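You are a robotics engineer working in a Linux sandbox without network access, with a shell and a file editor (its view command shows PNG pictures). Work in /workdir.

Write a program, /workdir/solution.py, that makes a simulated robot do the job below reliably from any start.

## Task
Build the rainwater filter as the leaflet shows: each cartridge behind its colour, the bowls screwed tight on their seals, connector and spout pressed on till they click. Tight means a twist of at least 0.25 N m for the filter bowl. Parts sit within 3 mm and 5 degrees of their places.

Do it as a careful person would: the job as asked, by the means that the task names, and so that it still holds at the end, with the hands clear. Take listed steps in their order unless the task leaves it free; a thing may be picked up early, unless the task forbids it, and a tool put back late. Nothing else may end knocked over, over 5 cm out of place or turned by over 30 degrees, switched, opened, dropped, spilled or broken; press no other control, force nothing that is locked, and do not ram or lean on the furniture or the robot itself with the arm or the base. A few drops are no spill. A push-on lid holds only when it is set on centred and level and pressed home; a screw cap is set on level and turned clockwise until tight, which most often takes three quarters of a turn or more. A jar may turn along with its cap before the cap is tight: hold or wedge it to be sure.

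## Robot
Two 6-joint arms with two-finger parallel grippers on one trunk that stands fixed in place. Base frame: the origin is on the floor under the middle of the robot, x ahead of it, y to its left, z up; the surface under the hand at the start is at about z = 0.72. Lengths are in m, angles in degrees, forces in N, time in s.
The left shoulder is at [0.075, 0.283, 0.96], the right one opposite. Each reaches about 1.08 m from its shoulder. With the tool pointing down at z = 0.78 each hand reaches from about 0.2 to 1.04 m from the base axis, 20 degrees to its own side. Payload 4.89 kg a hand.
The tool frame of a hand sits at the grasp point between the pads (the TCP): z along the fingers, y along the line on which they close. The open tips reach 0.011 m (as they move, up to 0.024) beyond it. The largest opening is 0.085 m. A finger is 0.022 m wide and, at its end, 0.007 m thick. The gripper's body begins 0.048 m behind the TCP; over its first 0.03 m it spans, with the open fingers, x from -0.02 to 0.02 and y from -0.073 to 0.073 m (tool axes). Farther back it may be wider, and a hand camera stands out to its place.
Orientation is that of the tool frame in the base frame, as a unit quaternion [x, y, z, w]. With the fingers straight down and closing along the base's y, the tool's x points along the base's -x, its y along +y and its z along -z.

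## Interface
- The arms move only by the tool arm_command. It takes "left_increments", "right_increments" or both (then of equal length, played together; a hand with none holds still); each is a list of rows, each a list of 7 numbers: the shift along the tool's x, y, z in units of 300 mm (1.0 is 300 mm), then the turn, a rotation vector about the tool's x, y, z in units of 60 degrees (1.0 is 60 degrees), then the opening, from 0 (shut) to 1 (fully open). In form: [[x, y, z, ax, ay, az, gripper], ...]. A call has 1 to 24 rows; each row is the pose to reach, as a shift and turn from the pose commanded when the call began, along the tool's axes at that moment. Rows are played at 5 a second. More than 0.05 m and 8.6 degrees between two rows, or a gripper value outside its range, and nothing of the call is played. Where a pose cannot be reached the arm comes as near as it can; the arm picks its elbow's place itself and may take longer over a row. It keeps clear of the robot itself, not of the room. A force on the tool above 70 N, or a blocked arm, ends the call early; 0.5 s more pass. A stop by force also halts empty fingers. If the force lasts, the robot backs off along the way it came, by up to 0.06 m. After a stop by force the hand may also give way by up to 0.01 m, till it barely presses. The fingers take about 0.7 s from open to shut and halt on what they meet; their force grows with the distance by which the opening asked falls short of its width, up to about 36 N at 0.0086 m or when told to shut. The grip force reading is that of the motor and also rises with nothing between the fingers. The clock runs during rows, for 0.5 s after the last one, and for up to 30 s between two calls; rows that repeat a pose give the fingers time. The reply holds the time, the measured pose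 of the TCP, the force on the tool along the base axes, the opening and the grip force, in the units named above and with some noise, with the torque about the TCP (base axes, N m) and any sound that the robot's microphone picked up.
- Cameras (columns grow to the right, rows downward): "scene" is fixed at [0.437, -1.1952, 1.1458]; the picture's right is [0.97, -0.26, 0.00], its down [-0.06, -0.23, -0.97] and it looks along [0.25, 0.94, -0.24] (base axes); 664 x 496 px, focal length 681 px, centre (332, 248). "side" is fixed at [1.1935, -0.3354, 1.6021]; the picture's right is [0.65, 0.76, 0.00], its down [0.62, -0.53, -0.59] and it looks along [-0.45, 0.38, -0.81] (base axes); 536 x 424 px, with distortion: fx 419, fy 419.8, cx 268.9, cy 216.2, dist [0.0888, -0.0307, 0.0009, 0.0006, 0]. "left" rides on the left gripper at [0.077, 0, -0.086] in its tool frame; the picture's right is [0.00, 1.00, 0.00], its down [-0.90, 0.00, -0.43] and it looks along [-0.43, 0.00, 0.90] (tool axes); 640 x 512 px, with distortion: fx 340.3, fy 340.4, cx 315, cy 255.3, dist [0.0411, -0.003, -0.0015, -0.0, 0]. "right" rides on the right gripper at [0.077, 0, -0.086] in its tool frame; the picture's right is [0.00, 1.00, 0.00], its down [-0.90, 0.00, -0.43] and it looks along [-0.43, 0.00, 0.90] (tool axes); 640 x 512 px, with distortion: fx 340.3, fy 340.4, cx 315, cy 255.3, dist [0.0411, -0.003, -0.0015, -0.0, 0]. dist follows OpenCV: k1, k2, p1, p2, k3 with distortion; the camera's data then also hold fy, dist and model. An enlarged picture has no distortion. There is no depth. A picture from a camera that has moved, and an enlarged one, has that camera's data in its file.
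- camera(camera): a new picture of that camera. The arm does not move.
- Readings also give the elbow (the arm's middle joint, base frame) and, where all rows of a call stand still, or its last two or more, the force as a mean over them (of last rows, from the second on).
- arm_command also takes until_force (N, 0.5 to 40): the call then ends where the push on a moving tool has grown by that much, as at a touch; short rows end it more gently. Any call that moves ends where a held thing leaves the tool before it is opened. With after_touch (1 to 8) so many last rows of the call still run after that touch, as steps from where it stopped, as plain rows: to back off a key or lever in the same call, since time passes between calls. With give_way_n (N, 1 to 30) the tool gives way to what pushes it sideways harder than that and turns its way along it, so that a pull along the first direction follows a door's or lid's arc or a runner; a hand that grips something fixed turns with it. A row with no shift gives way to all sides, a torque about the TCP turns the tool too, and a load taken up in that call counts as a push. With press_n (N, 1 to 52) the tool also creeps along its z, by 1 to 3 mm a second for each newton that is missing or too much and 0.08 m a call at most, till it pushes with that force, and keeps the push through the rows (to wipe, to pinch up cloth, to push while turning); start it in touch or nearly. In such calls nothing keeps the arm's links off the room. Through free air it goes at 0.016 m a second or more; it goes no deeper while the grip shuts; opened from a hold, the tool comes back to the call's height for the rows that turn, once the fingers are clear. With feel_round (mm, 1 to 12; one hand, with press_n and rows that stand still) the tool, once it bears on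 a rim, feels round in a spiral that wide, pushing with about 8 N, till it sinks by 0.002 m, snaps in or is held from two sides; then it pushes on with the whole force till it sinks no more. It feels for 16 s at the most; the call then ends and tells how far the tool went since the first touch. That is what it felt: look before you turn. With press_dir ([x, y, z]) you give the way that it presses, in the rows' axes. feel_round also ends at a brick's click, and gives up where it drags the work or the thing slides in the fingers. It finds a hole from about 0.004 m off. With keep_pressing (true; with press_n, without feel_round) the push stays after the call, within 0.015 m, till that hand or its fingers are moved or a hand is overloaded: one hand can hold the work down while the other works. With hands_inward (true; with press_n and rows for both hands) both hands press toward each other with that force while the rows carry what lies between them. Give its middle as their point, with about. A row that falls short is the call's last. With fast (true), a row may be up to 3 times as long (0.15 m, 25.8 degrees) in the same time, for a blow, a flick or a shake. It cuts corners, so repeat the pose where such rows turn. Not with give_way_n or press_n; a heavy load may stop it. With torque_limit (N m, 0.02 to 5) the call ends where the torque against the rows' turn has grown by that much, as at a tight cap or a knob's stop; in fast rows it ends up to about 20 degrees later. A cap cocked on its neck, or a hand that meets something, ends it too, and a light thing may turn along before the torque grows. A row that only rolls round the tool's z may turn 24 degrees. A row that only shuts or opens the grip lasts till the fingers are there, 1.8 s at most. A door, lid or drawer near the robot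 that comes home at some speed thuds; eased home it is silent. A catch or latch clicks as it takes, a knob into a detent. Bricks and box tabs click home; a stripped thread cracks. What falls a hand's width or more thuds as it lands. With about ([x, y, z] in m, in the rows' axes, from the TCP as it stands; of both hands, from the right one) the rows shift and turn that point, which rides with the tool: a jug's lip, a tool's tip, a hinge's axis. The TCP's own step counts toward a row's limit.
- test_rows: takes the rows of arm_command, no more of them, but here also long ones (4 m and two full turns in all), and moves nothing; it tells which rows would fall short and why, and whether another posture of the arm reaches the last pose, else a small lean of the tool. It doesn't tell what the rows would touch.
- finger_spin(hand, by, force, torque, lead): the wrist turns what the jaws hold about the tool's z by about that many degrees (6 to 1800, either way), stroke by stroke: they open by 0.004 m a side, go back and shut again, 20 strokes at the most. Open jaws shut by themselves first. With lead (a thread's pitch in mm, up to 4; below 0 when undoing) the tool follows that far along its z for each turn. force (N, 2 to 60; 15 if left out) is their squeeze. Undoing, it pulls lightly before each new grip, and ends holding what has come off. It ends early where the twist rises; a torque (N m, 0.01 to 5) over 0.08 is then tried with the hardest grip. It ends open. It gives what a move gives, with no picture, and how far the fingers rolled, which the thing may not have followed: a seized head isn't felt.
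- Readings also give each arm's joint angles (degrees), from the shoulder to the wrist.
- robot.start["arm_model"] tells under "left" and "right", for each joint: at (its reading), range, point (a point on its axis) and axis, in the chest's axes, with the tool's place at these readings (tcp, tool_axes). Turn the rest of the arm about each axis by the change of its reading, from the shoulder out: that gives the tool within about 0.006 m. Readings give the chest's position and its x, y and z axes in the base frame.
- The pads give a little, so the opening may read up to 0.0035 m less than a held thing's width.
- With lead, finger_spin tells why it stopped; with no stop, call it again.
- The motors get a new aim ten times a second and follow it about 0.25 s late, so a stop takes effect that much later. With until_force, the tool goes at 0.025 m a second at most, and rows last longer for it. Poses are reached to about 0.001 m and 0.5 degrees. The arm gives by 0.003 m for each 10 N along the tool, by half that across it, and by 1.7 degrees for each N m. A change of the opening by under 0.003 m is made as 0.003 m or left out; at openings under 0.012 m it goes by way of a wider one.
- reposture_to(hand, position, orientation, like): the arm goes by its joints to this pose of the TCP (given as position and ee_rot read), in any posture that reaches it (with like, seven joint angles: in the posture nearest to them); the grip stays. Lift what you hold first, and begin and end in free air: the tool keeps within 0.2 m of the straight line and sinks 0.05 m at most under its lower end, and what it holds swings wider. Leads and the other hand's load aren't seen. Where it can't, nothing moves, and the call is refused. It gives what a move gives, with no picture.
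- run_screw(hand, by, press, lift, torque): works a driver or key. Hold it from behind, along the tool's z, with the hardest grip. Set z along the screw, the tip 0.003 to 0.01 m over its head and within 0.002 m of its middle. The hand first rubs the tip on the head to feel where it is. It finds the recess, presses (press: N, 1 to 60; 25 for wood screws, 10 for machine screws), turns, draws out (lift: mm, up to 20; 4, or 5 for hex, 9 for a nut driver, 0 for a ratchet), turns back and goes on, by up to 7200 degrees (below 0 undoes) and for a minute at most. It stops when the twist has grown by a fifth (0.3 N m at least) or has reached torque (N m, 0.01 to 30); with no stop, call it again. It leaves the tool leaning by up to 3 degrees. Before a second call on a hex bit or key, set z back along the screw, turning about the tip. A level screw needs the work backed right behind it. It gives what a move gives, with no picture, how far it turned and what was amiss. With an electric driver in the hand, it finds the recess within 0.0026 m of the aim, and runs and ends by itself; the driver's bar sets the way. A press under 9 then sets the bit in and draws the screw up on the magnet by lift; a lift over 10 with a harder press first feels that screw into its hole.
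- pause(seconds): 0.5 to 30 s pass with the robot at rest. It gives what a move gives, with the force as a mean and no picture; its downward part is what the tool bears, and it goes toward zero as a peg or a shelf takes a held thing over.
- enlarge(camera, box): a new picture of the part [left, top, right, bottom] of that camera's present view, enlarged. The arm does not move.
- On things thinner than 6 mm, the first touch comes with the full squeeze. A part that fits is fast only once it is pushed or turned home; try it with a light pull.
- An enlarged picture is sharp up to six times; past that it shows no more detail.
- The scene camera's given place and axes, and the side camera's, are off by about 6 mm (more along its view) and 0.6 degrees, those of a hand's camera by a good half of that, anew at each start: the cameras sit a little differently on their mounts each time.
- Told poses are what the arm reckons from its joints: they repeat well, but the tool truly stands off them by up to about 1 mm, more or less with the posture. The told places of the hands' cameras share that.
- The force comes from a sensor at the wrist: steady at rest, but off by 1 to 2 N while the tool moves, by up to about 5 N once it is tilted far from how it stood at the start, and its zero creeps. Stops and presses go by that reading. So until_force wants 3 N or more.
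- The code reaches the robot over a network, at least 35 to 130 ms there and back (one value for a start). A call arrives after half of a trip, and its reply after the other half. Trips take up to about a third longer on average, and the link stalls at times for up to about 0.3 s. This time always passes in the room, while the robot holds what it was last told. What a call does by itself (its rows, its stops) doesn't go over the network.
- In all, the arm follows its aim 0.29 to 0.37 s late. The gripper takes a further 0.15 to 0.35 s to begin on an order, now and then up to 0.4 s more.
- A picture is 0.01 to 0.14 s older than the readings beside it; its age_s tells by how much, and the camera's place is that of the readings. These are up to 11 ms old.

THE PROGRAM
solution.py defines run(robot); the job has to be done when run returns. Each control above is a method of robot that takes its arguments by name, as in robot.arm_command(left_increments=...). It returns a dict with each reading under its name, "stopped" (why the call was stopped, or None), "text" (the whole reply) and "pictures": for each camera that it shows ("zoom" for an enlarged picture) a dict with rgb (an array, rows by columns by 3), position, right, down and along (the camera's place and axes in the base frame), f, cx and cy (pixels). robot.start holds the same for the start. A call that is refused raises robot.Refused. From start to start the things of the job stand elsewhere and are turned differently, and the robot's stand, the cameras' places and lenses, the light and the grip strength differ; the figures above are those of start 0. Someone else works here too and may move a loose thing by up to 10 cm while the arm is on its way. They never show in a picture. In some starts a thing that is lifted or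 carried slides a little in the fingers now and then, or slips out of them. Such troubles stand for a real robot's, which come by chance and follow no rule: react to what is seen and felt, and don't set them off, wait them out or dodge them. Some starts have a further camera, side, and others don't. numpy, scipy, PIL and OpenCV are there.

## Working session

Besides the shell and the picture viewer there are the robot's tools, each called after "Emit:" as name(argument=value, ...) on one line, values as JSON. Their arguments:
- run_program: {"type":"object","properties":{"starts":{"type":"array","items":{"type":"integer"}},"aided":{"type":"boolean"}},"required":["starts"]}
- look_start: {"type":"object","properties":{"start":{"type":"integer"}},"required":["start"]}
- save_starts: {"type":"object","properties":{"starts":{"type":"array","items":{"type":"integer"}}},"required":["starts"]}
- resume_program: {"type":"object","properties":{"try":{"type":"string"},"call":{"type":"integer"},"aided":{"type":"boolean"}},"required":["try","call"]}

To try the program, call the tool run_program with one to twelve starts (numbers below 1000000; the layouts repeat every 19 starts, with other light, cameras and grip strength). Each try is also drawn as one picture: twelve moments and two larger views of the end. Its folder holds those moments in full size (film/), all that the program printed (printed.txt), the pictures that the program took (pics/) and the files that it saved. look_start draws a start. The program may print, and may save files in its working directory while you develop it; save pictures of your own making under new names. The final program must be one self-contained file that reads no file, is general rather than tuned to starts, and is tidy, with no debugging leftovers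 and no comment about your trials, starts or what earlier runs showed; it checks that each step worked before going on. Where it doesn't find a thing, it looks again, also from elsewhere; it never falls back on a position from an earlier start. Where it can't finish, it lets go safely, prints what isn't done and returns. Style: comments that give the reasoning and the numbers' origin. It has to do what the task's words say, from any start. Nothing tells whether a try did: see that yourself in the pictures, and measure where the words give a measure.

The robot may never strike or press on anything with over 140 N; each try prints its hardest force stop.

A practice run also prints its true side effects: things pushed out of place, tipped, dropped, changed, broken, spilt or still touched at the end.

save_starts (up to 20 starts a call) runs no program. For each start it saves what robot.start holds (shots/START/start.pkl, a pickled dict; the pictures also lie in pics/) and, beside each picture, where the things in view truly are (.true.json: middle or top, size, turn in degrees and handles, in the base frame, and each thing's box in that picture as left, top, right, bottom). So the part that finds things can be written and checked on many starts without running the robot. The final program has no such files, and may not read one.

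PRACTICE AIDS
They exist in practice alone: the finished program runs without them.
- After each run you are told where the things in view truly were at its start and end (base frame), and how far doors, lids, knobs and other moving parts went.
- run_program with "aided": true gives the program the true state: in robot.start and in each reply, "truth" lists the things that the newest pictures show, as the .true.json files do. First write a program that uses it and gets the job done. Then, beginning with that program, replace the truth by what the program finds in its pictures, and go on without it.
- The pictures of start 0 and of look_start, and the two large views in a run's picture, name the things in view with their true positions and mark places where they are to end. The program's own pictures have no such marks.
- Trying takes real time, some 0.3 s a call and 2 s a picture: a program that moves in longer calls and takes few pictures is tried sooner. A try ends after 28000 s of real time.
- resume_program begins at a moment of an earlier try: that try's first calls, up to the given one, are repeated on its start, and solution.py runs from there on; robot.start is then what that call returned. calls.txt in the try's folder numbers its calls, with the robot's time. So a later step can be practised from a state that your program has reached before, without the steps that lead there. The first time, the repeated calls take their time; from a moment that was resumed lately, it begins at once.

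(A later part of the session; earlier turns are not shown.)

View /workdir/v/a.png

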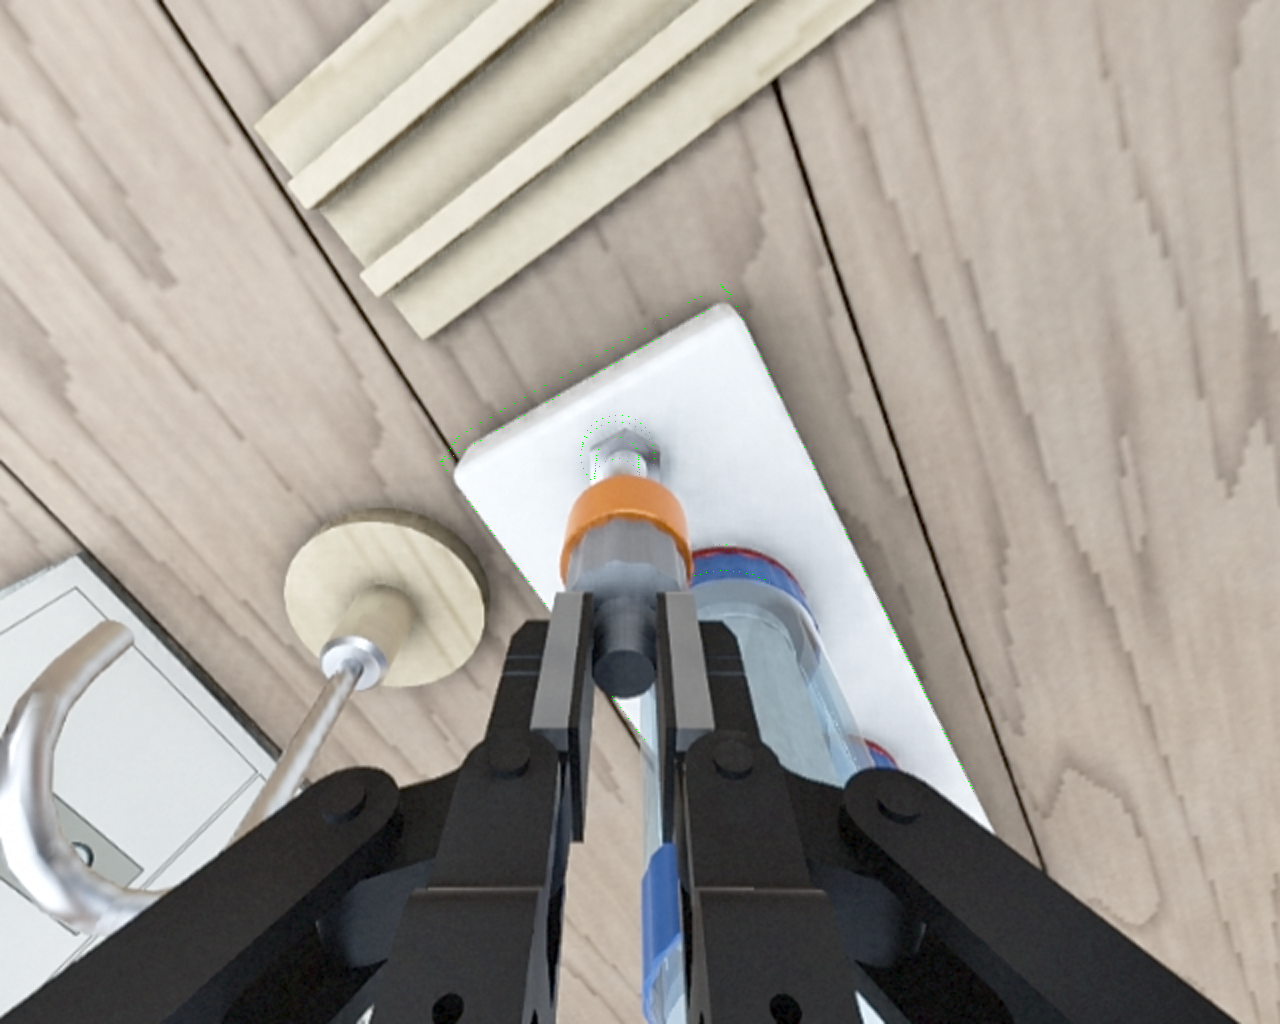

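```bash
cd /workdir; ls; wc -l src/*.py; cat src/a_head.py src/b_arm.py
```

```text
build.py
cal.pkl
cuts.pkl
e.py
e1.py
ed.py
last.sh
lg.sh
m1.py
m2.py
mock.py
mont.py
o1.txt
o2.txt
pics
replay.py
runs
sf.py
shots
solution.py
spouts.pkl
src
src_bak1
start0
summ.py
summ.txt
summ2.py
t1.py
t10.py
t11.py
t12.py
t13.py
t14.py
t15.py
t16.py
t17.py
t17b.py
t18.py
t19.py
t2.py
t20.py
t21.py
t22.py
t23.py
t24.py
t25.py
t26.py
t27.py
t3.py
t4.py
t5.py
t6.py
t7.py
t8.py
t9.py
t_cal.py
tint.pkl
v
   113 src/a_head.py
    67 src/b_arm.py
    63 src/c_models.py
   170 src/c_shapes.py
   142 src/collect.py
   137 src/d_view.py
    11 src/data.py
    75 src/dev.py
   133 src/e_see.py
    63 src/exp_lib.py
    82 src/f_search.py
   116 src/g_hand.py
   155 src/h_plan.py
   308 src/i_bench.py
   513 src/j_job.py
    31 src/tools.py
   108 src/z_dev.py
  2287 total
"""Builds the rainwater filter in the leaflet's order: seals, cartridges, bowls, hose connector, spout.

Lengths are in m, angles in degrees, forces in N. A pose is a 4 x 4 matrix in the robot's base frame.
A part's own frame has its origin in the middle of its underside and z along its axis; the spout's
arch points along its x, and so does the filter base from its inlet to its outlet.
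"""
import functools
import itertools
from collections import namedtuple

import cv2
import numpy as np
from scipy.optimize import least_squares
from scipy.spatial import ConvexHull
from scipy.spatial.transform import Rotation

MM = 0.001
EX, EY, EZ = np.eye(3)
HANDS = ("left", "right")
TABLE = 0.72  # the height of the table top, from the task


class Trouble(Exception):
    """A step went wrong in a way that looking again and a new attempt may mend."""


# ---------------------------------------------------------------------------------------------
# Poses
# ---------------------------------------------------------------------------------------------

def pose(position=(0, 0, 0), rotation=np.eye(3)):
    """One pose, or a stack of them if position or rotation is a stack."""
    position, rotation = np.asarray(position, float), np.asarray(rotation, float)
    T = np.zeros(np.broadcast_shapes(position.shape[:-1], rotation.shape[:-2]) + (4, 4))
    T[..., :3, :3], T[..., :3, 3], T[..., 3, 3] = rotation, position, 1
    return T


def spin(axis, degrees):
    vectors = np.asarray(degrees, float)[..., None] * axis
    matrices = Rotation.from_rotvec(vectors.reshape(-1, 3), degrees=True).as_matrix()
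    return matrices.reshape(vectors.shape + (3,))


def turn(axis, degrees):
    return pose(rotation=spin(axis, degrees))


def nudge(six):
    """The pose for a shift (m) and a rotation vector (rad)."""
    return pose(six[:3], cv2.Rodrigues(np.array(six[3:], float))[0])


def inverse(T):
    back = np.swapaxes(T[..., :3, :3], -1, -2)
    return pose(-(back @ T[..., :3, 3:])[..., 0], back)


def carry(T, points):
    return points @ np.swapaxes(T[..., :3, :3], -1, -2) + T[..., None, :3, 3]


def shifted(T, vector):
    return pose(T[..., :3, 3] + vector, T[..., :3, :3])


def backed(T, distance):
    """A tool pose drawn back along its fingers."""
    return T @ pose([0, 0, -distance])


def unit(v):
    return v / np.maximum(np.linalg.norm(v, axis=-1, keepdims=True), 1e-12)


def heading(v):
    return np.degrees(np.arctan2(v[..., 1], v[..., 0]))


def wrap(degrees):
    return (degrees + 180) % 360 - 180


def tilt_of(T):
    return np.degrees(np.arccos(np.clip(T[..., 2, 2], -1, 1)))


def gap(A, B):
    """Distance and angle between two poses."""
    cosine = (np.einsum("...ij,...ij", A[..., :3, :3], B[..., :3, :3]) - 1) / 2
    return np.linalg.norm(A[..., :3, 3] - B[..., :3, 3], axis=-1), np.degrees(np.arccos(np.clip(cosine, -1, 1)))


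def blend(A, B, shares):
    """Poses on the straight way from A to B."""
    step = inverse(A) @ B
    vector = Rotation.from_matrix(step[:3, :3]).as_rotvec()
    shares = np.asarray(shares, float)[:, None]
    return A @ pose(shares * step[:3, 3], Rotation.from_rotvec(shares * vector).as_matrix())


def pointing(azimuth, lean):
    """Tool axes with the fingers leaning from straight down toward the azimuth, the camera trailing."""
    return spin(EZ, azimuth) @ spin(EY, -np.asarray(lean, float)) @ np.diag([-1.0, 1.0, -1.0])


def circle(count):
    angles = (np.arange(count) + 0.5) * 2 * np.pi / count
    return np.stack([np.cos(angles), np.sin(angles), np.zeros(count)], axis=1)


def grid(*axes):
    return np.array(list(itertools.product(*axes)), float)


# ---------------------------------------------------------------------------------------------
# An arm's reach
# ---------------------------------------------------------------------------------------------

class Linkage:
    """Closed-form kinematics of one arm, elbow up, with its measures taken from robot.start["arm_model"].

    Its six angles are: the heading of the arm's plane, the upper arm from the vertical, the elbow's
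    bend, the pitch of the last but one axis, the tool's lean out of the plane, and the tool's roll.
    """

    # The joints' ranges less a margin. A straight elbow cannot yield, and with the tool square to the
    # arm's plane the wrist spins wildly, so both are kept well away.
    LOW = np.array([-160, -60, 14, -60, -66, -171])
    HIGH = np.array([160, 105, 150, 110, 66, 171])

    def __init__(self, model, chest):
        points = np.array(model["point"]) + chest
        across = np.array(model["axis"][1])
        in_plane = lambda v: np.linalg.norm(v - (v @ across) * across)
        self.foot = points[0]
        self.upper, self.fore = in_plane(points[3] - points[1]), in_plane(points[4] - points[3])
        self.offset = (points[5] - self.foot) @ across
        tcp, tool_z, fifth = np.array(model["tcp"]) + chest, np.array(model["tool_axes"][2]), unit(np.array(model["axis"][5]))
        self.wrist, self.tool = abs((tcp - points[5]) @ fifth), (tcp - points[5]) @ tool_z

    @staticmethod
    def _plane(angle):
        zero = np.zeros_like(angle)
        return np.stack([np.cos(angle), np.sin(angle), zero], -1), np.stack([-np.sin(angle), np.cos(angle), zero], -1)

    def angles(self, T):
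        """Angles for tool poses; out of reach the elbow's bend comes out as 0."""
        x, z = T[..., :3, 0], T[..., :3, 2]
        centre = T[..., :3, 3] - self.tool * z - self.foot
        distance = np.hypot(centre[..., 0], centre[..., 1])
        plane = np.radians(heading(centre)) - np.arcsin(np.clip(self.offset / distance, -1, 1))
        out, across = self._plane(plane)
        fifth = unit(np.cross(z, across))
        joint = centre - self.wrist * fifth
        ahead, up = (joint * out).sum(-1), joint[..., 2]
        cosine = (ahead ** 2 + up ** 2 - self.upper ** 2 - self.fore ** 2) / (2 * self.upper * self.fore)
        bend = np.arccos(np.clip(cosine, -1, 1))
        shoulder = np.arctan2(ahead, up) - np.arctan2(self.fore * np.sin(bend), self.upper + self.fore * np.cos(bend))
        pitch = np.arctan2(fifth[..., 2], (fifth * out).sum(-1))
        lean = np.arcsin(np.clip((z * across).sum(-1), -1, 1))
        roll = np.arctan2((np.cross(-fifth, x) * z).sum(-1), (-fifth * x).sum(-1))
        return np.degrees(np.stack([plane, shoulder, bend, pitch, lean, roll], -1))

    def joints(self, q):
        """Shoulder, elbow, the wrist's three joints and the tool pose for angles."""
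        plane, shoulder, bend, pitch = (np.radians(q[..., i])[..., None] for i in range(4))
        out, across = self._plane(plane[..., 0])
        elbow = self.foot + self.upper * (np.sin(shoulder) * out + np.cos(shoulder) * EZ)
        first = elbow + self.fore * (np.sin(shoulder + bend) * out + np.cos(shoulder + bend) * EZ)
        second = first + self.offset * across
        centre = second + self.wrist * (np.cos(pitch) * out + np.sin(pitch) * EZ)
        axes = spin(EZ, q[..., 0]) @ spin(EY, -q[..., 3]) @ spin(EX, q[..., 4]) @ pointing(0, 0) @ spin(EZ, q[..., 5])
        places = np.stack([np.broadcast_to(self.foot, elbow.shape), elbow, first, second, centre], -2)
        return places, pose(centre + self.tool * axes[..., 2], axes)

    def slack(self, T):
        """Degrees left to the nearest limit; negative for a pose out of reach."""
        q = self.angles(T)
        return np.minimum(q - self.LOW, self.HIGH - q).min(-1)
```

```bash
cd /workdir; cat src/g_hand.py src/h_plan.py
```

```text
# ---------------------------------------------------------------------------------------------
# One arm with its gripper and camera
# ---------------------------------------------------------------------------------------------

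def paced(path, step, degrees=7.5):
    """Rows along a dense path, within the limits of 50 mm and 8.6 degrees a row, with a gentle start and end."""
    distances, angles = gap(path[:-1], path[1:])
    progress = np.r_[0, np.cumsum(np.maximum(distances / step, angles / degrees))]
    count = max(1, int(np.ceil(progress[-1])))
    shares = np.r_[np.arange(count) + 0.5, count] / count if count > 2 else np.arange(1, count + 1) / count
    return path[np.r_[np.searchsorted(progress, shares[:-1] * progress[-1]), -1].astype(int)]


def straight(A, B):
    return blend(A, B, np.linspace(0, 1, 300))


class Hand:
    """Rows are relative to the commanded pose, which no reply tells: aim keeps track of it."""

    def __init__(self, robot, side):
        self.robot, self.side, self.reply = robot, side, robot.start
        self.arm = Linkage(robot.start["arm_model"][side], np.array(robot.start["chest position"]))
        self.aim, self.opening = self.measured, self.width
        self.mount = inverse(self.measured) @ View(robot.start["pictures"][side]).T
        self.fix, self.tint = np.eye(4), None
        self.load, self.hold = None, None  # the thing in the fingers, and its pose in the tool's frame
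        self.rests = 0  # how often the arm has come to rest since its aim was last lost
        self.sounds = ""

    def reading(self, name):
        return np.array(self.reply[f"{self.side}_{name}"])

    @property
    def measured(self):
        return pose(self.reading("position"), Rotation.from_quat(self.reading("ee_rot")).as_matrix())

    @property
    def width(self):
        return float(self.reading("width"))

    def play(self, poses, opening=None, **options):
        """Plays poses as rows. Tells whether a touch or a twist, as asked for in the options, ended them."""
        self.opening = self.opening if opening is None else opening
        for chunk in np.array_split(poses, -(-len(poses) // 24)):
            steps = inverse(self.aim) @ chunk
            turns = Rotation.from_matrix(steps[:, :3, :3]).as_rotvec(degrees=True)
            for before, vector in zip(turns, turns[1:]):
                if before @ vector < -90 ** 2:  # past half a turn the vector must grow on, not flip
                    vector -= 360 * unit(vector)
            rows = np.c_[steps[:, :3, 3] / 0.3, turns / 60, np.full(len(chunk), min(self.opening / 0.085, 1))]
            try:
                self.reply = self.robot.arm_command(**{f"{self.side}_increments": rows.tolist()}, **options)
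            except self.robot.Refused as refusal:
                raise Trouble(f"a move was refused: {refusal}")
            stopped = self.reply["stopped"] or ""
            distance, angle = gap(chunk[-1], self.measured)
            astray = (distance > 0.015 or angle > 5) and "press_n" not in options  # more than the arm's lag explains
            self.aim, self.rests = (self.measured, 0) if stopped or astray or "press_n" in options else (chunk[-1], self.rests)
            self.sounds += "".join(line for line in self.reply["text"].splitlines() if "heard" in line)
            if self.load:
                self.load.T = self.measured @ self.hold
                if self.width < 2.5 * MM or "left the tool" in stopped:
                    self.load.lose()
                    self.load = None
                    raise Trouble("it slipped out of the fingers")
            if "asked" in stopped:
                return True
            if stopped or astray:
                raise Trouble(stopped or "the arm fell short")
        return False

    def settle(self, rows, opening=None):
        """Plays rows that end in free air and waits for the arm. It stops some 0.4 mm off, differently each time:
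        the mean over its last stops tells the commanded pose best."""
        self.play(np.r_[rows, rows[[-1, -1]]], opening)
        self.rests += 1
        self.aim = blend(self.aim, self.measured, [1 / min(self.rests, 4)])[0]

    def line(self, T, opening=None, step=0.025):
        self.settle(paced(straight(self.aim, T), step), opening)

    def feel(self, T, force=4, step=4 * MM):
        """Goes straight to a pose, slowly. Tells whether it touched something first."""
        rows = paced(straight(self.aim, T), step, 2)
        return self.play(np.r_[rows, rows[[-1]]], until_force=force)

    def press(self, force, rows):
        """Pushes straight down, however the tool stands."""
        self.play(self.aim[None].repeat(rows, 0), press_n=force, press_dir=(-self.aim[2, :3]).tolist())

    def grip(self, opening):
        self.play(self.aim[None], opening)
        self.play(self.aim[None])  # the fingers begin up to 0.75 s late

    def snap(self, centre=None, radius=None):
        """A picture, or an enlarged one of a ball in view."""
        tool = self.measured
        if centre is None:
            picture = self.robot.camera(camera=self.side)["pictures"][self.side]
        else:
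            lens = View(self.robot.start["pictures"][self.side])
            lens.T = tool @ self.mount
            half = lens.size / lens.size[1] * lens.focal * radius / np.linalg.norm(centre - lens.eye)
            corners = np.clip(np.clip(lens.project(centre), half, lens.size - half) + [-half, half], 0, lens.size)
            picture = self.robot.enlarge(camera=self.side, box=corners.astype(int).ravel().tolist())["pictures"]["zoom"]
        view = View(picture, gripper_shape(self.width).at(tool))
        # The picture's axes are told more finely than the tool's, but its place has an error of its own:
        # so the camera is hung on the tool's position, which is what the fingers go by.
        view.T[:3, 3] = tool[:3, 3] + view.T[:3, :3] @ self.mount[:3, :3].T @ self.mount[:3, 3]
        view.T, view.side = view.T @ self.fix, self.side
        if self.tint is not None:
            view.balance(self.tint)
        return view


# ---------------------------------------------------------------------------------------------
# Keeping clear
# ---------------------------------------------------------------------------------------------

AMPLE = 0.02  # clearances are not measured beyond this


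class Body:
    """Points on something that moves, each with the margin that it needs, grouped in cells for a quick first check."""

    def __init__(self, points, margins):
        cells, index = np.unique(np.round(points / 0.025), axis=0, return_inverse=True)
        self.points, self.margins, self.centres, self.index = points, margins, cells * 0.025, index.ravel()

    def clearance(self, T, scene, bare=False):
        close = scene.distances(carry(T, self.centres)) < 0.03 + AMPLE  # half a cell's diagonal and the largest margin
        near = close.any(0)[self.index]
        distances = scene[close.any(1)].distances(carry(T, self.points[near])) - (0 if bare else self.margins[near])
        return distances.min(initial=AMPLE)


@functools.cache
def hand_body(millimetres):
    """The gripper at an opening, with its camera. The fingertips may come to 0.5 mm of things, its back to 8 mm."""
    shape = join(gripper_shape(millimetres * MM), box([30, 104], [-20, 20], [-122, -97], "hand"), box([68, 104], [-20, 20], [-97, -76], "hand"))
    fine, coarse = shape.skin(4 * MM), shape.skin(9 * MM)
    points = np.r_[fine[fine[:, 2] > -0.015], coarse[coarse[:, 2] <= -0.015]]
    return Body(points, np.interp((tip_reach(millimetres * MM) - points[:, 2]) / MM, [0, 20, 70, 120], [0.5, 1.5, 4, 8]) * MM)


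@functools.cache
def part_body(kind):
    points = SHAPES[kind].skin(6 * MM)
    return Body(points, np.full(len(points), MM))


class Room:
    """What one hand has to keep clear of. A railing, 0.3 m higher than the table, runs about 0.2 m beyond the things
    on the left. So below that height the arm keeps within 0.1 m of the ground that it knows, except to the right."""

    def __init__(self, hand, scene, ground):
        right = unit(np.cross(ground.mean(0), EZ))
        self.hand, self.scene, self.fence = hand, scene, ConvexHull(np.r_[ground, ground + 0.4 * right][:, :2]).equations

    def clearance(self, poses, opening, load=None):
        """For each pose how far the arm, the hand and a load (its kind and hold) stay from things, beyond their margins."""
        arm, body = self.hand.arm, hand_body(round(opening / MM))
        poses = np.reshape(poses, (-1, 4, 4))
        places = arm.joints(arm.angles(poses))[0]
        # Balls of 70 mm cover the forearm and the wrist's housings.
        balls = np.concatenate([places[:, 2:], places[:, 1:2] + np.array([[0.4], [0.6], [0.8]]) * (places[:, 2:3] - places[:, 1:2]),
                                backed(poses, 0.18)[:, None, :3, 3]], axis=1)
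        result = self.scene.distances(balls.reshape(-1, 3)).min(0).reshape(len(poses), -1).min(1) - 0.07
        points = np.concatenate([balls, carry(poses, body.centres)], axis=1)
        inside = 0.1 - (points[..., :2] @ self.fence[:, :2].T + self.fence[:, 2]).max(-1)
        result = np.minimum(result, np.maximum(inside, points[..., 2] - TABLE - 0.33).min(1))
        for i, T in enumerate(poses):
            result[i] = min(result[i], body.clearance(T, self.scene), part_body(load[0]).clearance(T @ load[1], self.scene) if load else AMPLE)
        return result

    def raised(self, T, height):
        """The pose at no less than this height if it can be, moved toward or away from the shoulder as far as reach demands."""
        outward = unit((T[:3, 3] - self.hand.arm.foot) * [1, 1, 0])
        shifts = np.array(sorted(np.arange(-0.2, 0.1, 0.01), key=abs))[:, None] * outward + max(0, height - T[2, 3]) * EZ
        poses = shifted(T, shifts)
        return next(iter(poses[(self.hand.arm.slack(poses) > 2) & (height > T[2, 3])]), T)

    def route(self, goal, opening, load=None):
        """The lowest clear way, as legs: up, across by the joints (which keeps within their ranges) and down."""
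        arm, start = self.hand.arm, self.hand.aim

        def across(A, B):
            a, b = arm.angles(A), arm.angles(B)
            path = arm.joints(a + np.linspace(0, 1, 900)[:, None] * (b - a))[1]
            return np.r_[A[None], path[1:-1], B[None]]

        ends = self.clearance([start, goal], opening, load) - MM
        # An empty hand passes over the tallest part (133 mm) in case one has been moved; a load stays low in case it slips.
        lowest = TABLE + 0.18 * (not load and gap(start, goal)[0] > 0.15)
        for detour, height in itertools.product((False, True), np.arange(lowest, TABLE + 0.5, 0.04)):
            A, B = self.raised(start, height), self.raised(goal, height)
            stops = [A, self.raised(ready_pose(arm), height), B] if detour else [A, B]
            legs = [straight(start, A), *map(across, stops, stops[1:]), straight(B, goal)]
            legs = [leg for leg in legs if max(gap(leg[0], leg[-1]) / np.array([MM / 5, 0.1])) > 1] or legs[:1]
            samples = np.concatenate([paced(leg, 0.015, 5) for leg in legs])
            # The arm cuts corners, so it needs room; near its ends the way may be as tight as they are.
            needed = np.minimum(0.75 * AMPLE, np.min([min(end, 0) + 0.12 * gap(T, samples)[0] for end, T in zip(ends, (start, goal))], axis=0))
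            order = np.argsort(np.arange(len(samples)) % 7, kind="stable")  # a way that is blocked then fails early
            if arm.slack(samples).min() > min(0, arm.slack(start)) - 2 and all(
                    self.clearance(samples[i], opening, load)[0] >= needed[i] for i in order):
                return legs
        raise Trouble("there is no clear way")


def ready_pose(arm):
    """Drawn in and high up before its own shoulder, an arm is out of the other's way."""
    return pose(arm.foot + [0.36, 0.03 * np.sign(arm.foot[1]), 0.19], pointing(0, 10))


# ---------------------------------------------------------------------------------------------
# Ways to take hold of a part
# ---------------------------------------------------------------------------------------------

# The tool's pose in the part's frame; the fingers' distance on the part and before; how much deeper than planned
# they may go if nothing stops them; and a cost, on a scale of degrees.
Grip = namedtuple("Grip", "T width opening spare cost")
ROUND = np.arange(0, 360, 15)


def grips_at(place, width, opening, azimuths, leans, bites, cost=0):
    """Grips on a round piece that runs along the place's z. A bite is how far (mm) the tips reach past the place."""
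    return [Grip(backed(place @ pose(rotation=pointing(azimuth, lean)), tip_reach(width * MM) - bite * MM),
                 width * MM, opening * MM, min(bites[0] - bite, 2.5) * MM, cost + 1.5 * (bites[0] - bite))
            for azimuth, lean, bite in itertools.product(azimuths, leans, bites)]


@functools.cache
def grips(kind):
    at = lambda height: pose([0, 0, height * MM])
    slight, steep = (0, 8, -8, 16, -16, 24, -24, 32, -32), (45, -45, -60, -75, -90)
    if kind == "seal":
        # By its wall, so that it stays round; flat pads on the curved wall stand 7 mm apart, 26.3 mm from its middle.
        # The wall is low: a leaning pad has to reach deep, or one of its corners would miss it.
        return [grip for azimuth in ROUND for lean in slight[:7] for grip in
                grips_at(turn(EZ, azimuth) @ pose([0, 26.3 * MM, 2.3 * MM]), 7, 15, (0, 180), [lean], (4, 1.6)[:1 + (abs(lean) < 10)], 2 * abs(lean))]
    if kind == "bowl":
        return grips_at(at(107), 58, 72, ROUND, slight, (9,)) + grips_at(at(90), 56, 72, ROUND, steep, (9,), 10)
    if kind == "connector":
        # By the barb, with the tips just over the nut: that shoulder then takes the push, which friction would not.
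        return grips_at(at(48), 12, 28, ROUND, slight, (6, 4, 2)) + grips_at(at(53.5), 12, 28, ROUND, steep + (55, -55), (7,), 20)
    if kind == "spout":
        # From above with the arch between the fingers, or from the side as it lies. The arch hides the socket from a
        # camera on its side. Grips on the arch or the socket only serve to pull it out of a tight spot.
        sides = [side + off for side in (90, 270) for off in (0, -12, 12, -24, 24)]
        arch = SHAPES["spout"].frames[-8:-1]
        return ([grip for height in (72, 78, 84) for azimuth in (0, 180) for grip in
                 grips_at(at(height), 9, 24, [azimuth], slight, (9,), azimuth / 12)]
                + [grip for height in (42, 47, 53, 62, 72, 82, 92) for grip in
                   grips_at(at(height), 9, 22, sides, (35, 45, 55, 75, 90, *steep[1:]), (7, 4, 1.5), height / 10)]
                + [grip for height in (53, 72, 92) for grip in grips_at(at(height), 9, 15, sides, (90, -90), (4, 1.5), 20)]
                + grips_at(at(16), 22, 36, sides, (75, 90, -75, -90), (7, 4), 20)
                + [grip for place in arch for grip in grips_at(place, 11, 22, ROUND[::6], (90, -90), (5, 3.5), 30)])
    return grips_at(at(86), 39, 56, ROUND, slight, (13,)) + grips_at(at(75), 39, 56, ROUND, steep, (11,), 10)


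@functools.cache
def sound(kind, index, pressed):
    """Whether the shut hand meets the part with its pads alone; for a push, also whether it catches on the
    part within 12 mm of sliding, as the pads hold 16 to 22 N only."""
    grip = grips(kind)[index]
    body = hand_body(round(grip.width / MM) + 2)
    return body.clearance(grip.T, SHAPES[kind], bare=True) > -0.3 * MM and (
        not pressed or body.clearance(shifted(grip.T, -0.012 * EZ), SHAPES[kind], bare=True) < -0.5 * MM)
```

```bash
cd /workdir; cat src/i_bench.py
```

```text
# ---------------------------------------------------------------------------------------------
# What is known of the table, and how it is kept up to date
# ---------------------------------------------------------------------------------------------

# Large and plain things come first, since what has been found explains away its share of the pictures.
INVENTORY = ("base", "leaflet", "seal", "seal", "seal", "rest", "bowl", "bowl", "bowl",
             "blue cartridge", "black cartridge", "white cartridge", "connector", "stand", "spout")
AIDS = ("leaflet", "rest", "stand")  # these only matter as obstacles
# Heights (mm) at which a thing may stand level: first where it is set out, then where it may land on the base or in its place.
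LEVELS = {"seal": (13, 0, 29.5), "bowl": (0, 29, 44), "connector": (0, 29, 46), "spout": (12, 0, 29, 39),
          **{f"{colour} cartridge": (0, 29, 48) for colour in ("white", "blue", "black")}}
FOUND, GONE = 0.34, 0.22  # a thing rates 0.4 to 0.8 where it is, and a false match under 0.3


class Thing:
    def __init__(self, kind):
        self.kind, self.T = kind, None
        self.sure = False  # whether it is still where it was last seen
        self.missed = False  # whether it has yet to be looked for
        self.seat = None  # its pose on the base, once it sits there
        self.views = []  # the last close pictures of it where it now is
        self.turned = 0  # how far a bowl has been screwed on
        self.clicked = False

    def lose(self):
        self.sure, self.missed, self.views = False, True, []

    @property
    def shape(self):
        return SHAPES[self.kind].at(self.T)

    @property
    def middle(self):
        return carry(self.T, part_body(self.kind).points).mean(0)


def raised_by(millimetres, rotation=np.eye(3)):
    return pose((TABLE + millimetres * MM) * EZ, rotation)


def flat_spout(side):
    """On either side, the spout lies on the rim of its socket and the top of its arch."""
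    return raised_by(13.4, spin(EX, side * 94))


def stances(kind):
    """The ways in which a thing can rest, each with the headings to try: first those as it is set out,
    then those of a part that has fallen. A lying spout may be propped up at either end."""
    headings = np.arange(0, *{"base": (180, 4), "rest": (180, 4), "leaflet": (360, 5), "spout": (360, 8)}.get(kind, (1,)))
    level = [(raised_by(height), headings) for height in LEVELS.get(kind, (0,))]
    if kind in ("base", "seal", *AIDS):
        return [level]
    if kind == "spout":
        propped = [raised_by(height, spin(EX, side * slope)) for side in (-1, 1) for height, slope in ((27, 100), (10, 76))]
        return [[(T, headings) for T in (flat_spout(-1), flat_spout(1), *propped)], level]
    return [level[:1], level[1:], [(raised_by(SHAPES[kind].halves[0, 0] / MM, spin(EX, 90)), np.arange(0, 360, 12))]]


def best_views(kind, T, others, views):
    """The four pictures that show most of a thing from closest by."""
    points = carry(T, part_body(kind).points[:60])
    return sorted(views, key=lambda view: -showing(others, view, points).mean() ** 2 / np.linalg.norm(points.mean(0) - view.eye))[:4]


def refine(kind, T, others, views, tolerance):
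    """The fitted pose and its rating. A thing is taken to rest flat, unless a free pose fits clearly better."""
    shape, results = SHAPES[kind], []
    middle = pose(carry(T, part_body(kind).points).mean(0))
    if kind == "spout" and tilt_of(T) > 45:
        flat, axis = flat_spout(np.sign(T[2, 1])), 2
    else:
        flat, axis = min(map(raised_by, LEVELS.get(kind, (0,))), key=lambda level: abs(level[2, 3] - T[2, 3])), 0
    flat = pose([*T[:2, 3], 0]) @ turn(EZ, heading(T[:3, axis]) - heading(flat[:3, axis])) @ flat
    if gap(flat, T)[0] < 6 * MM and gap(flat, T)[1] < 15:
        swivel = 5 * (kind in ("base", "spout", "rest", "leaflet"))
        # The base's height is left a little free, since the arm's own height is only good to 1 mm.
        found, quality, _ = fit(shape, flat, twists(middle, (10, 10, 0.7 * (kind == "base")), (0, 0, swivel)), others, views, tolerance)
        results.append((quality + 0.07, quality, found))
    if not results or kind == "seal" or axis:
        found, quality, _ = fit(shape, T, twists(middle, (10, 10, 6), (10, 10, 10 * (kind == "spout" or tilt_of(T) > 45))),
                                others, views, tolerance)
        results.append((quality * (not results or gap(found, results[0][2])[1] > 3), quality, found))
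    _, quality, T = max(results, key=lambda result: result[0])
    return T, quality * np.sqrt(agreement(shape.at(T), others, views)[0])


class Bench:
    """The two hands and all things on the table."""

    def __init__(self, robot):
        self.hands = [Hand(robot, side) for side in HANDS]
        self.hand = None  # the one at work; the other waits in its ready pose
        self.things = [Thing(kind) for kind in INVENTORY]
        self.base, self.stand = self.things[0], self.things[-2]
        self.starts = np.array([hand.aim[:3, 3] for hand in self.hands])
        self.ground = np.zeros((0, 3))  # the corners of the area in which things have been seen: there the table is sure to be

    def able(self):
        """The hands whose cameras can be trusted, the one at work first."""
        return sorted((hand for hand in self.hands if hand.tint is not None), key=lambda hand: hand is not self.hand)

    def scene(self, *without):
        return join(SHAPES["seal"][:0], *(thing.shape for thing in self.things if thing.sure and thing not in without))

    def room(self, hand, *without):
        feet = np.array([each.arm.foot for each in self.hands])
        x, y, z = feet[0] / MM
        # The table, the robot's cross-beam 160 mm under its shoulders, the shoulders and the other arm.
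        solids = [box([-2000, 2000], [-2000, 2000], [600, TABLE / MM], "wood"),
                  box([x - 120, x + 120], [-y - 140, y + 140], [z - 220, z - 160], "hand"),
                  *(rod(foot / MM - 160 * EZ, foot / MM + 70 * EZ, 150, "hand") for foot in feet)]
        for other in self.hands:
            if other is not hand:
                waiting = other.aim if self.hand in (None, hand) else ready_pose(other.arm)
                joints = np.r_[other.arm.joints(other.arm.angles(waiting))[0], [waiting[:3, 3]]] / MM
                solids += [rod(a, b, 170, "hand") for a, b in zip(joints, joints[1:])]
        # What could not be found again still counts as an obstacle where it was last seen.
        solids += [thing.shape for thing in self.things if not (thing.sure or thing.missed or thing.T is None or thing in without)]
        return Room(hand, join(self.scene(hand.load, *without), *solids), np.r_[self.ground, self.starts, feet])

    # Getting about

    def travel(self, hand, goal, opening=None):
        if self.hand not in (None, hand):
            self.park()
        self.hand = hand
        opening = hand.opening if opening is None else opening
        room, load = self.room(hand), hand.load and (hand.load.kind, hand.hold)
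        width = hand.width if hand.load else opening
        if opening != hand.opening and room.clearance(hand.aim, width)[0] < AMPLE / 2:  # the fingers need room to move
            self.travel(hand, room.raised(hand.aim, hand.aim[2, 3] + 0.08))
        legs = room.route(goal, width, load)
        hand.settle(np.concatenate([paced(leg, 0.03 if load else 0.04) for leg in legs]), opening)

    def park(self):
        self.travel(self.hand, ready_pose(self.hand.arm))

    def look(self, centre, distance, toward=None, lean=0):
        """A picture of a place from a distance, by the hand that gets nearest to the wanted bearing and lean."""
        choices = []
        for hand in self.able():
            bearing = heading(centre - hand.arm.foot) if toward is None else toward
            options = grid(bearing + ROUND, (-20, -10, 0, 10, 20, 30, 40), (1, 1.3))
            axes = pointing(options[:, 0], options[:, 1])
            poses = pose(centre - (axes @ (hand.mount[:3, 3] + distance * options[:, 2:] * hand.mount[:3, 2])[..., None])[..., 0], axes)
            costs = abs(wrap(options[:, 0] - bearing)) + abs(options[:, 1] - lean) + 40 * options[:, 2] + 30 * (hand is not self.hand)
            room = self.room(hand)
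            choices += [(cost, room, T) for cost, T, slack in zip(costs, poses, hand.arm.slack(poses)) if slack > 3]
        for _, room, T in sorted(choices, key=lambda choice: choice[0]):
            if room.clearance(T, 0.085)[0] > 0.9 * AMPLE:
                self.travel(room.hand, T, 0.085)
                return room.hand.snap()
        raise Trouble("no hand can look there")

    # Finding things

    def survey(self):
        """Each hand calibrates its camera over the spot where it started; those pictures also show the table."""
        views = []
        self.hand = self.hands[1]
        for hand, spot in zip(self.hands, 0.8 * self.starts + 0.2 * self.starts[::-1]):
            own = []
            # Rolls and leans of the tool make a fault in the camera's mount show as a shift of the grain.
            for roll, lean, height in ((-85, 0, 0.3), (0, 0, 0.3), (85, 0, 0.3), (30, 25, 0.3), (-30, -15, 0.38), (0, 15, 0.46)):
                low = pose([*spot[:2], TABLE], pointing(heading(spot) + roll, lean))
                self.travel(hand, self.room(hand).raised(low, TABLE + height), 0.085)
                own.append(hand.snap())
            fix, tint, matches = calibrate(own, spot + 0.08 * unit(spot * [1, 1, 0]))
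            if matches < 100:
                print(f"the {hand.side} camera could not be calibrated, so that hand rests")
                continue
            hand.fix, hand.tint = fix, tint
            for view in own:
                view.balance(tint)
            views += own
        middle = self.starts.mean(0) * [1, 1, 0]
        middle += 0.15 * unit(middle) + TABLE * EZ
        across = np.cross(EZ, unit(middle * [1, 1, 0]))
        for offset in (None, -0.25, 0.25, 0, -0.4, 0.4):
            if offset is not None:
                views.append(self.look(middle + offset * across, 0.5))
            for thing in self.things[:-1]:
                if not thing.sure:
                    self.find(thing, views, middle, 0.7)
            if all(thing.sure for thing in self.things[:-1]):
                break
        # Chrome is hard to make out from afar: the spout is sought from close by, beginning at its stand.
        spout = self.things[-1]
        spout.T = pose(self.stand.middle if self.stand.sure else middle)
        spout.lose()

    def guesses(self, thing, views, centre, radius, fallen):
        """Lists of poses worth fitting, one for each way of resting. The spout may stand on its stand, facing any way;
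        the seal rest, of wood like the table, is likely to be under the row of seals."""
        shape, others, stand = SHAPES[thing.kind], self.scene(thing), self.stand
        if thing.kind == "spout" and stand.sure:
            upright = stand.T @ pose([0, 0, 0.012]) @ turn(EZ, np.arange(0, 360, 8))
            best = best_views("spout", upright[0], others, views)
            yield sorted(upright, key=lambda T: -resemblance(shape[-9:].at(T), others, best, 3 * MM))[:2]
        seals = np.array([seal.T[:3, 3] for seal in self.things if seal.kind == "seal" and seal.sure])
        if thing.kind == "rest" and len(seals) == 3:
            row = max(itertools.combinations(seals, 2), key=lambda pair: np.linalg.norm(pair[0] - pair[1]))
            yield [pose([*seals.mean(0)[:2], TABLE], spin(EZ, heading(row[0] - row[1])))]
        for ways in stances(thing.kind)[:None if fallen else 1]:
            yield [T for _, T in candidates(shape, ways, others, views, centre, radius)[:40]]

    def find(self, thing, views, centre, radius, fallen=False, least=FOUND):
        """Seeks a thing in pictures, among the things that are known."""
        kind, others = thing.kind, self.scene(thing)
        twins = [other.T for other in self.things if other.sure and other is not thing and other.kind == kind]

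        def possible(T, share, slack):
            """Whether it would touch the table or some other thing there, without being inside one."""
            points = carry(T, part_body(kind).points[:400])
            distances = np.minimum(others.distances(points).min(0, initial=1), points[:, 2] - TABLE)
            return distances.min() < slack and (distances < -3 * MM).mean() < share and all(gap(T, twin)[0] > 0.02 for twin in twins)

        for guesses in self.guesses(thing, views, centre, radius, fallen):
            results = []
            for T in [T for T in guesses if possible(T, 0.3, 0.02)][:8 if kind == "spout" else 3]:
                best = best_views(kind, T, others, views)
                T, rating = refine(kind, T, others, best, 0.012)
                # A seal rests on the seal rest, which is only sought after it.
                if rating > least and possible(T, 0.1, 0.02 if kind == "seal" else 4 * MM) and agreement(SHAPES[kind].at(T), others, best)[1] > 80:
                    results.append((rating, T, best))
            if results:
                _, T, best = max(results, key=lambda result: result[0])
                self.update(thing, T)
                thing.sure, thing.missed, thing.views = True, False, best[:2]
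                ground = np.r_[self.ground, carry(T, part_body(kind).points)]
                self.ground = ground[ConvexHull(ground[:, :2]).vertices]
                return True
        return False

    def seek(self, thing):
        """Looks for a thing round where it was last, from more and more sides, then farther off."""
        middle = np.r_[self.ground, self.starts].mean(0)
        centre = (middle if thing.T is None else thing.T[:3, 3]) * [1, 1, 0] + TABLE * EZ
        bearing, views = heading(centre), []
        for turned, distance, share in ((-45, 0.3, 0), (45, 0.3, 0), (0, 0.4, 0), (90, 0.3, 0), (-90, 0.3, 0), (0, 0.55, 0.5), (0, 0.6, 1)):
            place = centre + share * (middle - centre) * [1, 1, 0]
            views.append(self.look(place, distance, bearing + turned))
            least = FOUND + 0.05 * max(0, 5 - len(views))  # a doubtful match is worth another look
            if len(views) > 1 and self.find(thing, views, place, distance - 0.1, len(views) > 2, least):
                return
        raise Trouble(f"the {thing.kind} is not to be seen")

    def catch_up(self):
        """Finds again whatever is no longer where it was."""
        for thing in self.things:
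            if thing.missed:
                try:
                    self.seek(thing)
                except Trouble as trouble:
                    print(trouble)
                    thing.missed = False

    # Measuring things

    def update(self, thing, T):
        thing.T = T
        for part in self.things:
            if part.seat is not None and thing is self.base:
                part.T = T @ part.seat

    def measure(self, thing, view):
        """Brings a thing's pose up to date, together with its last pictures if it has not moved since."""
        others = self.scene(thing)
        T, rating = refine(thing.kind, thing.T, others, [view], 6 * MM)
        if rating < GONE:
            thing.lose()
            raise Trouble(f"the {thing.kind} is not where it was")
        still = gap(T, thing.T)[0] < 4 * MM
        thing.views = [old for old in thing.views[:2] if still and old.side == view.side]
        thing.views.insert(0, view)
        self.update(thing, refine(thing.kind, T, others, thing.views, 2 * MM)[0] if len(thing.views) > 1 else T)

    def review(self, view, *without):
        """Someone else may move things: those in plain view are checked."""
        for thing in self.things:
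            if thing.sure and thing.seat is None and thing not in without:
                others, points = self.scene(thing), carry(thing.T, part_body(thing.kind).points[:200])
                if showing(others, view, points).mean() > 0.8 and refine(thing.kind, thing.T, others, [view], 5 * MM)[1] < GONE:
                    thing.lose()
        if any(thing.missed for thing in self.things):
            raise Trouble("something has been moved")

    def read_labels(self):
        """The colours before the necks, from the inlet on. Seen from the labels' side the inlet is on the left."""
        base, colours = self.base, {"white": "white", "blue": "navy", "black": "black"}
        patch = grid(np.linspace(-28, 28, 15), [-50], np.linspace(9, 22, 5)) * MM
        ends = [base.T, base.T @ turn(EZ, 180)]
        ends.sort(key=lambda T: -T[:3, 1] @ T[:3, 3])  # the side toward the robot first
        for T in ends * 2:
            view = self.look(carry(T, patch).mean(0), 0.3, heading(T[:3, 1]), 20)
            before = base.T
            self.measure(base, view)
            T = base.T @ inverse(before) @ T
            points = [carry(T, patch + x * MM * EX) for x in NECKS]
            seen = [sample(view.colours, view.project(p))[showing(self.scene(), view, p)] for p in points]
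            shares = [{name: likeness(c, [list(PAINTS).index(paint)]).sum() / (len(c) + 5) for name, paint in colours.items()} for c in seen]
            order = max(itertools.permutations(colours), key=lambda order: sum(share[name] for share, name in zip(shares, order)))
            if all(share[name] > 0.3 for share, name in zip(shares, order) if name != "white"):
                self.update(base, T)
                return order
        raise Trouble("the labels on the base can't be read")
```

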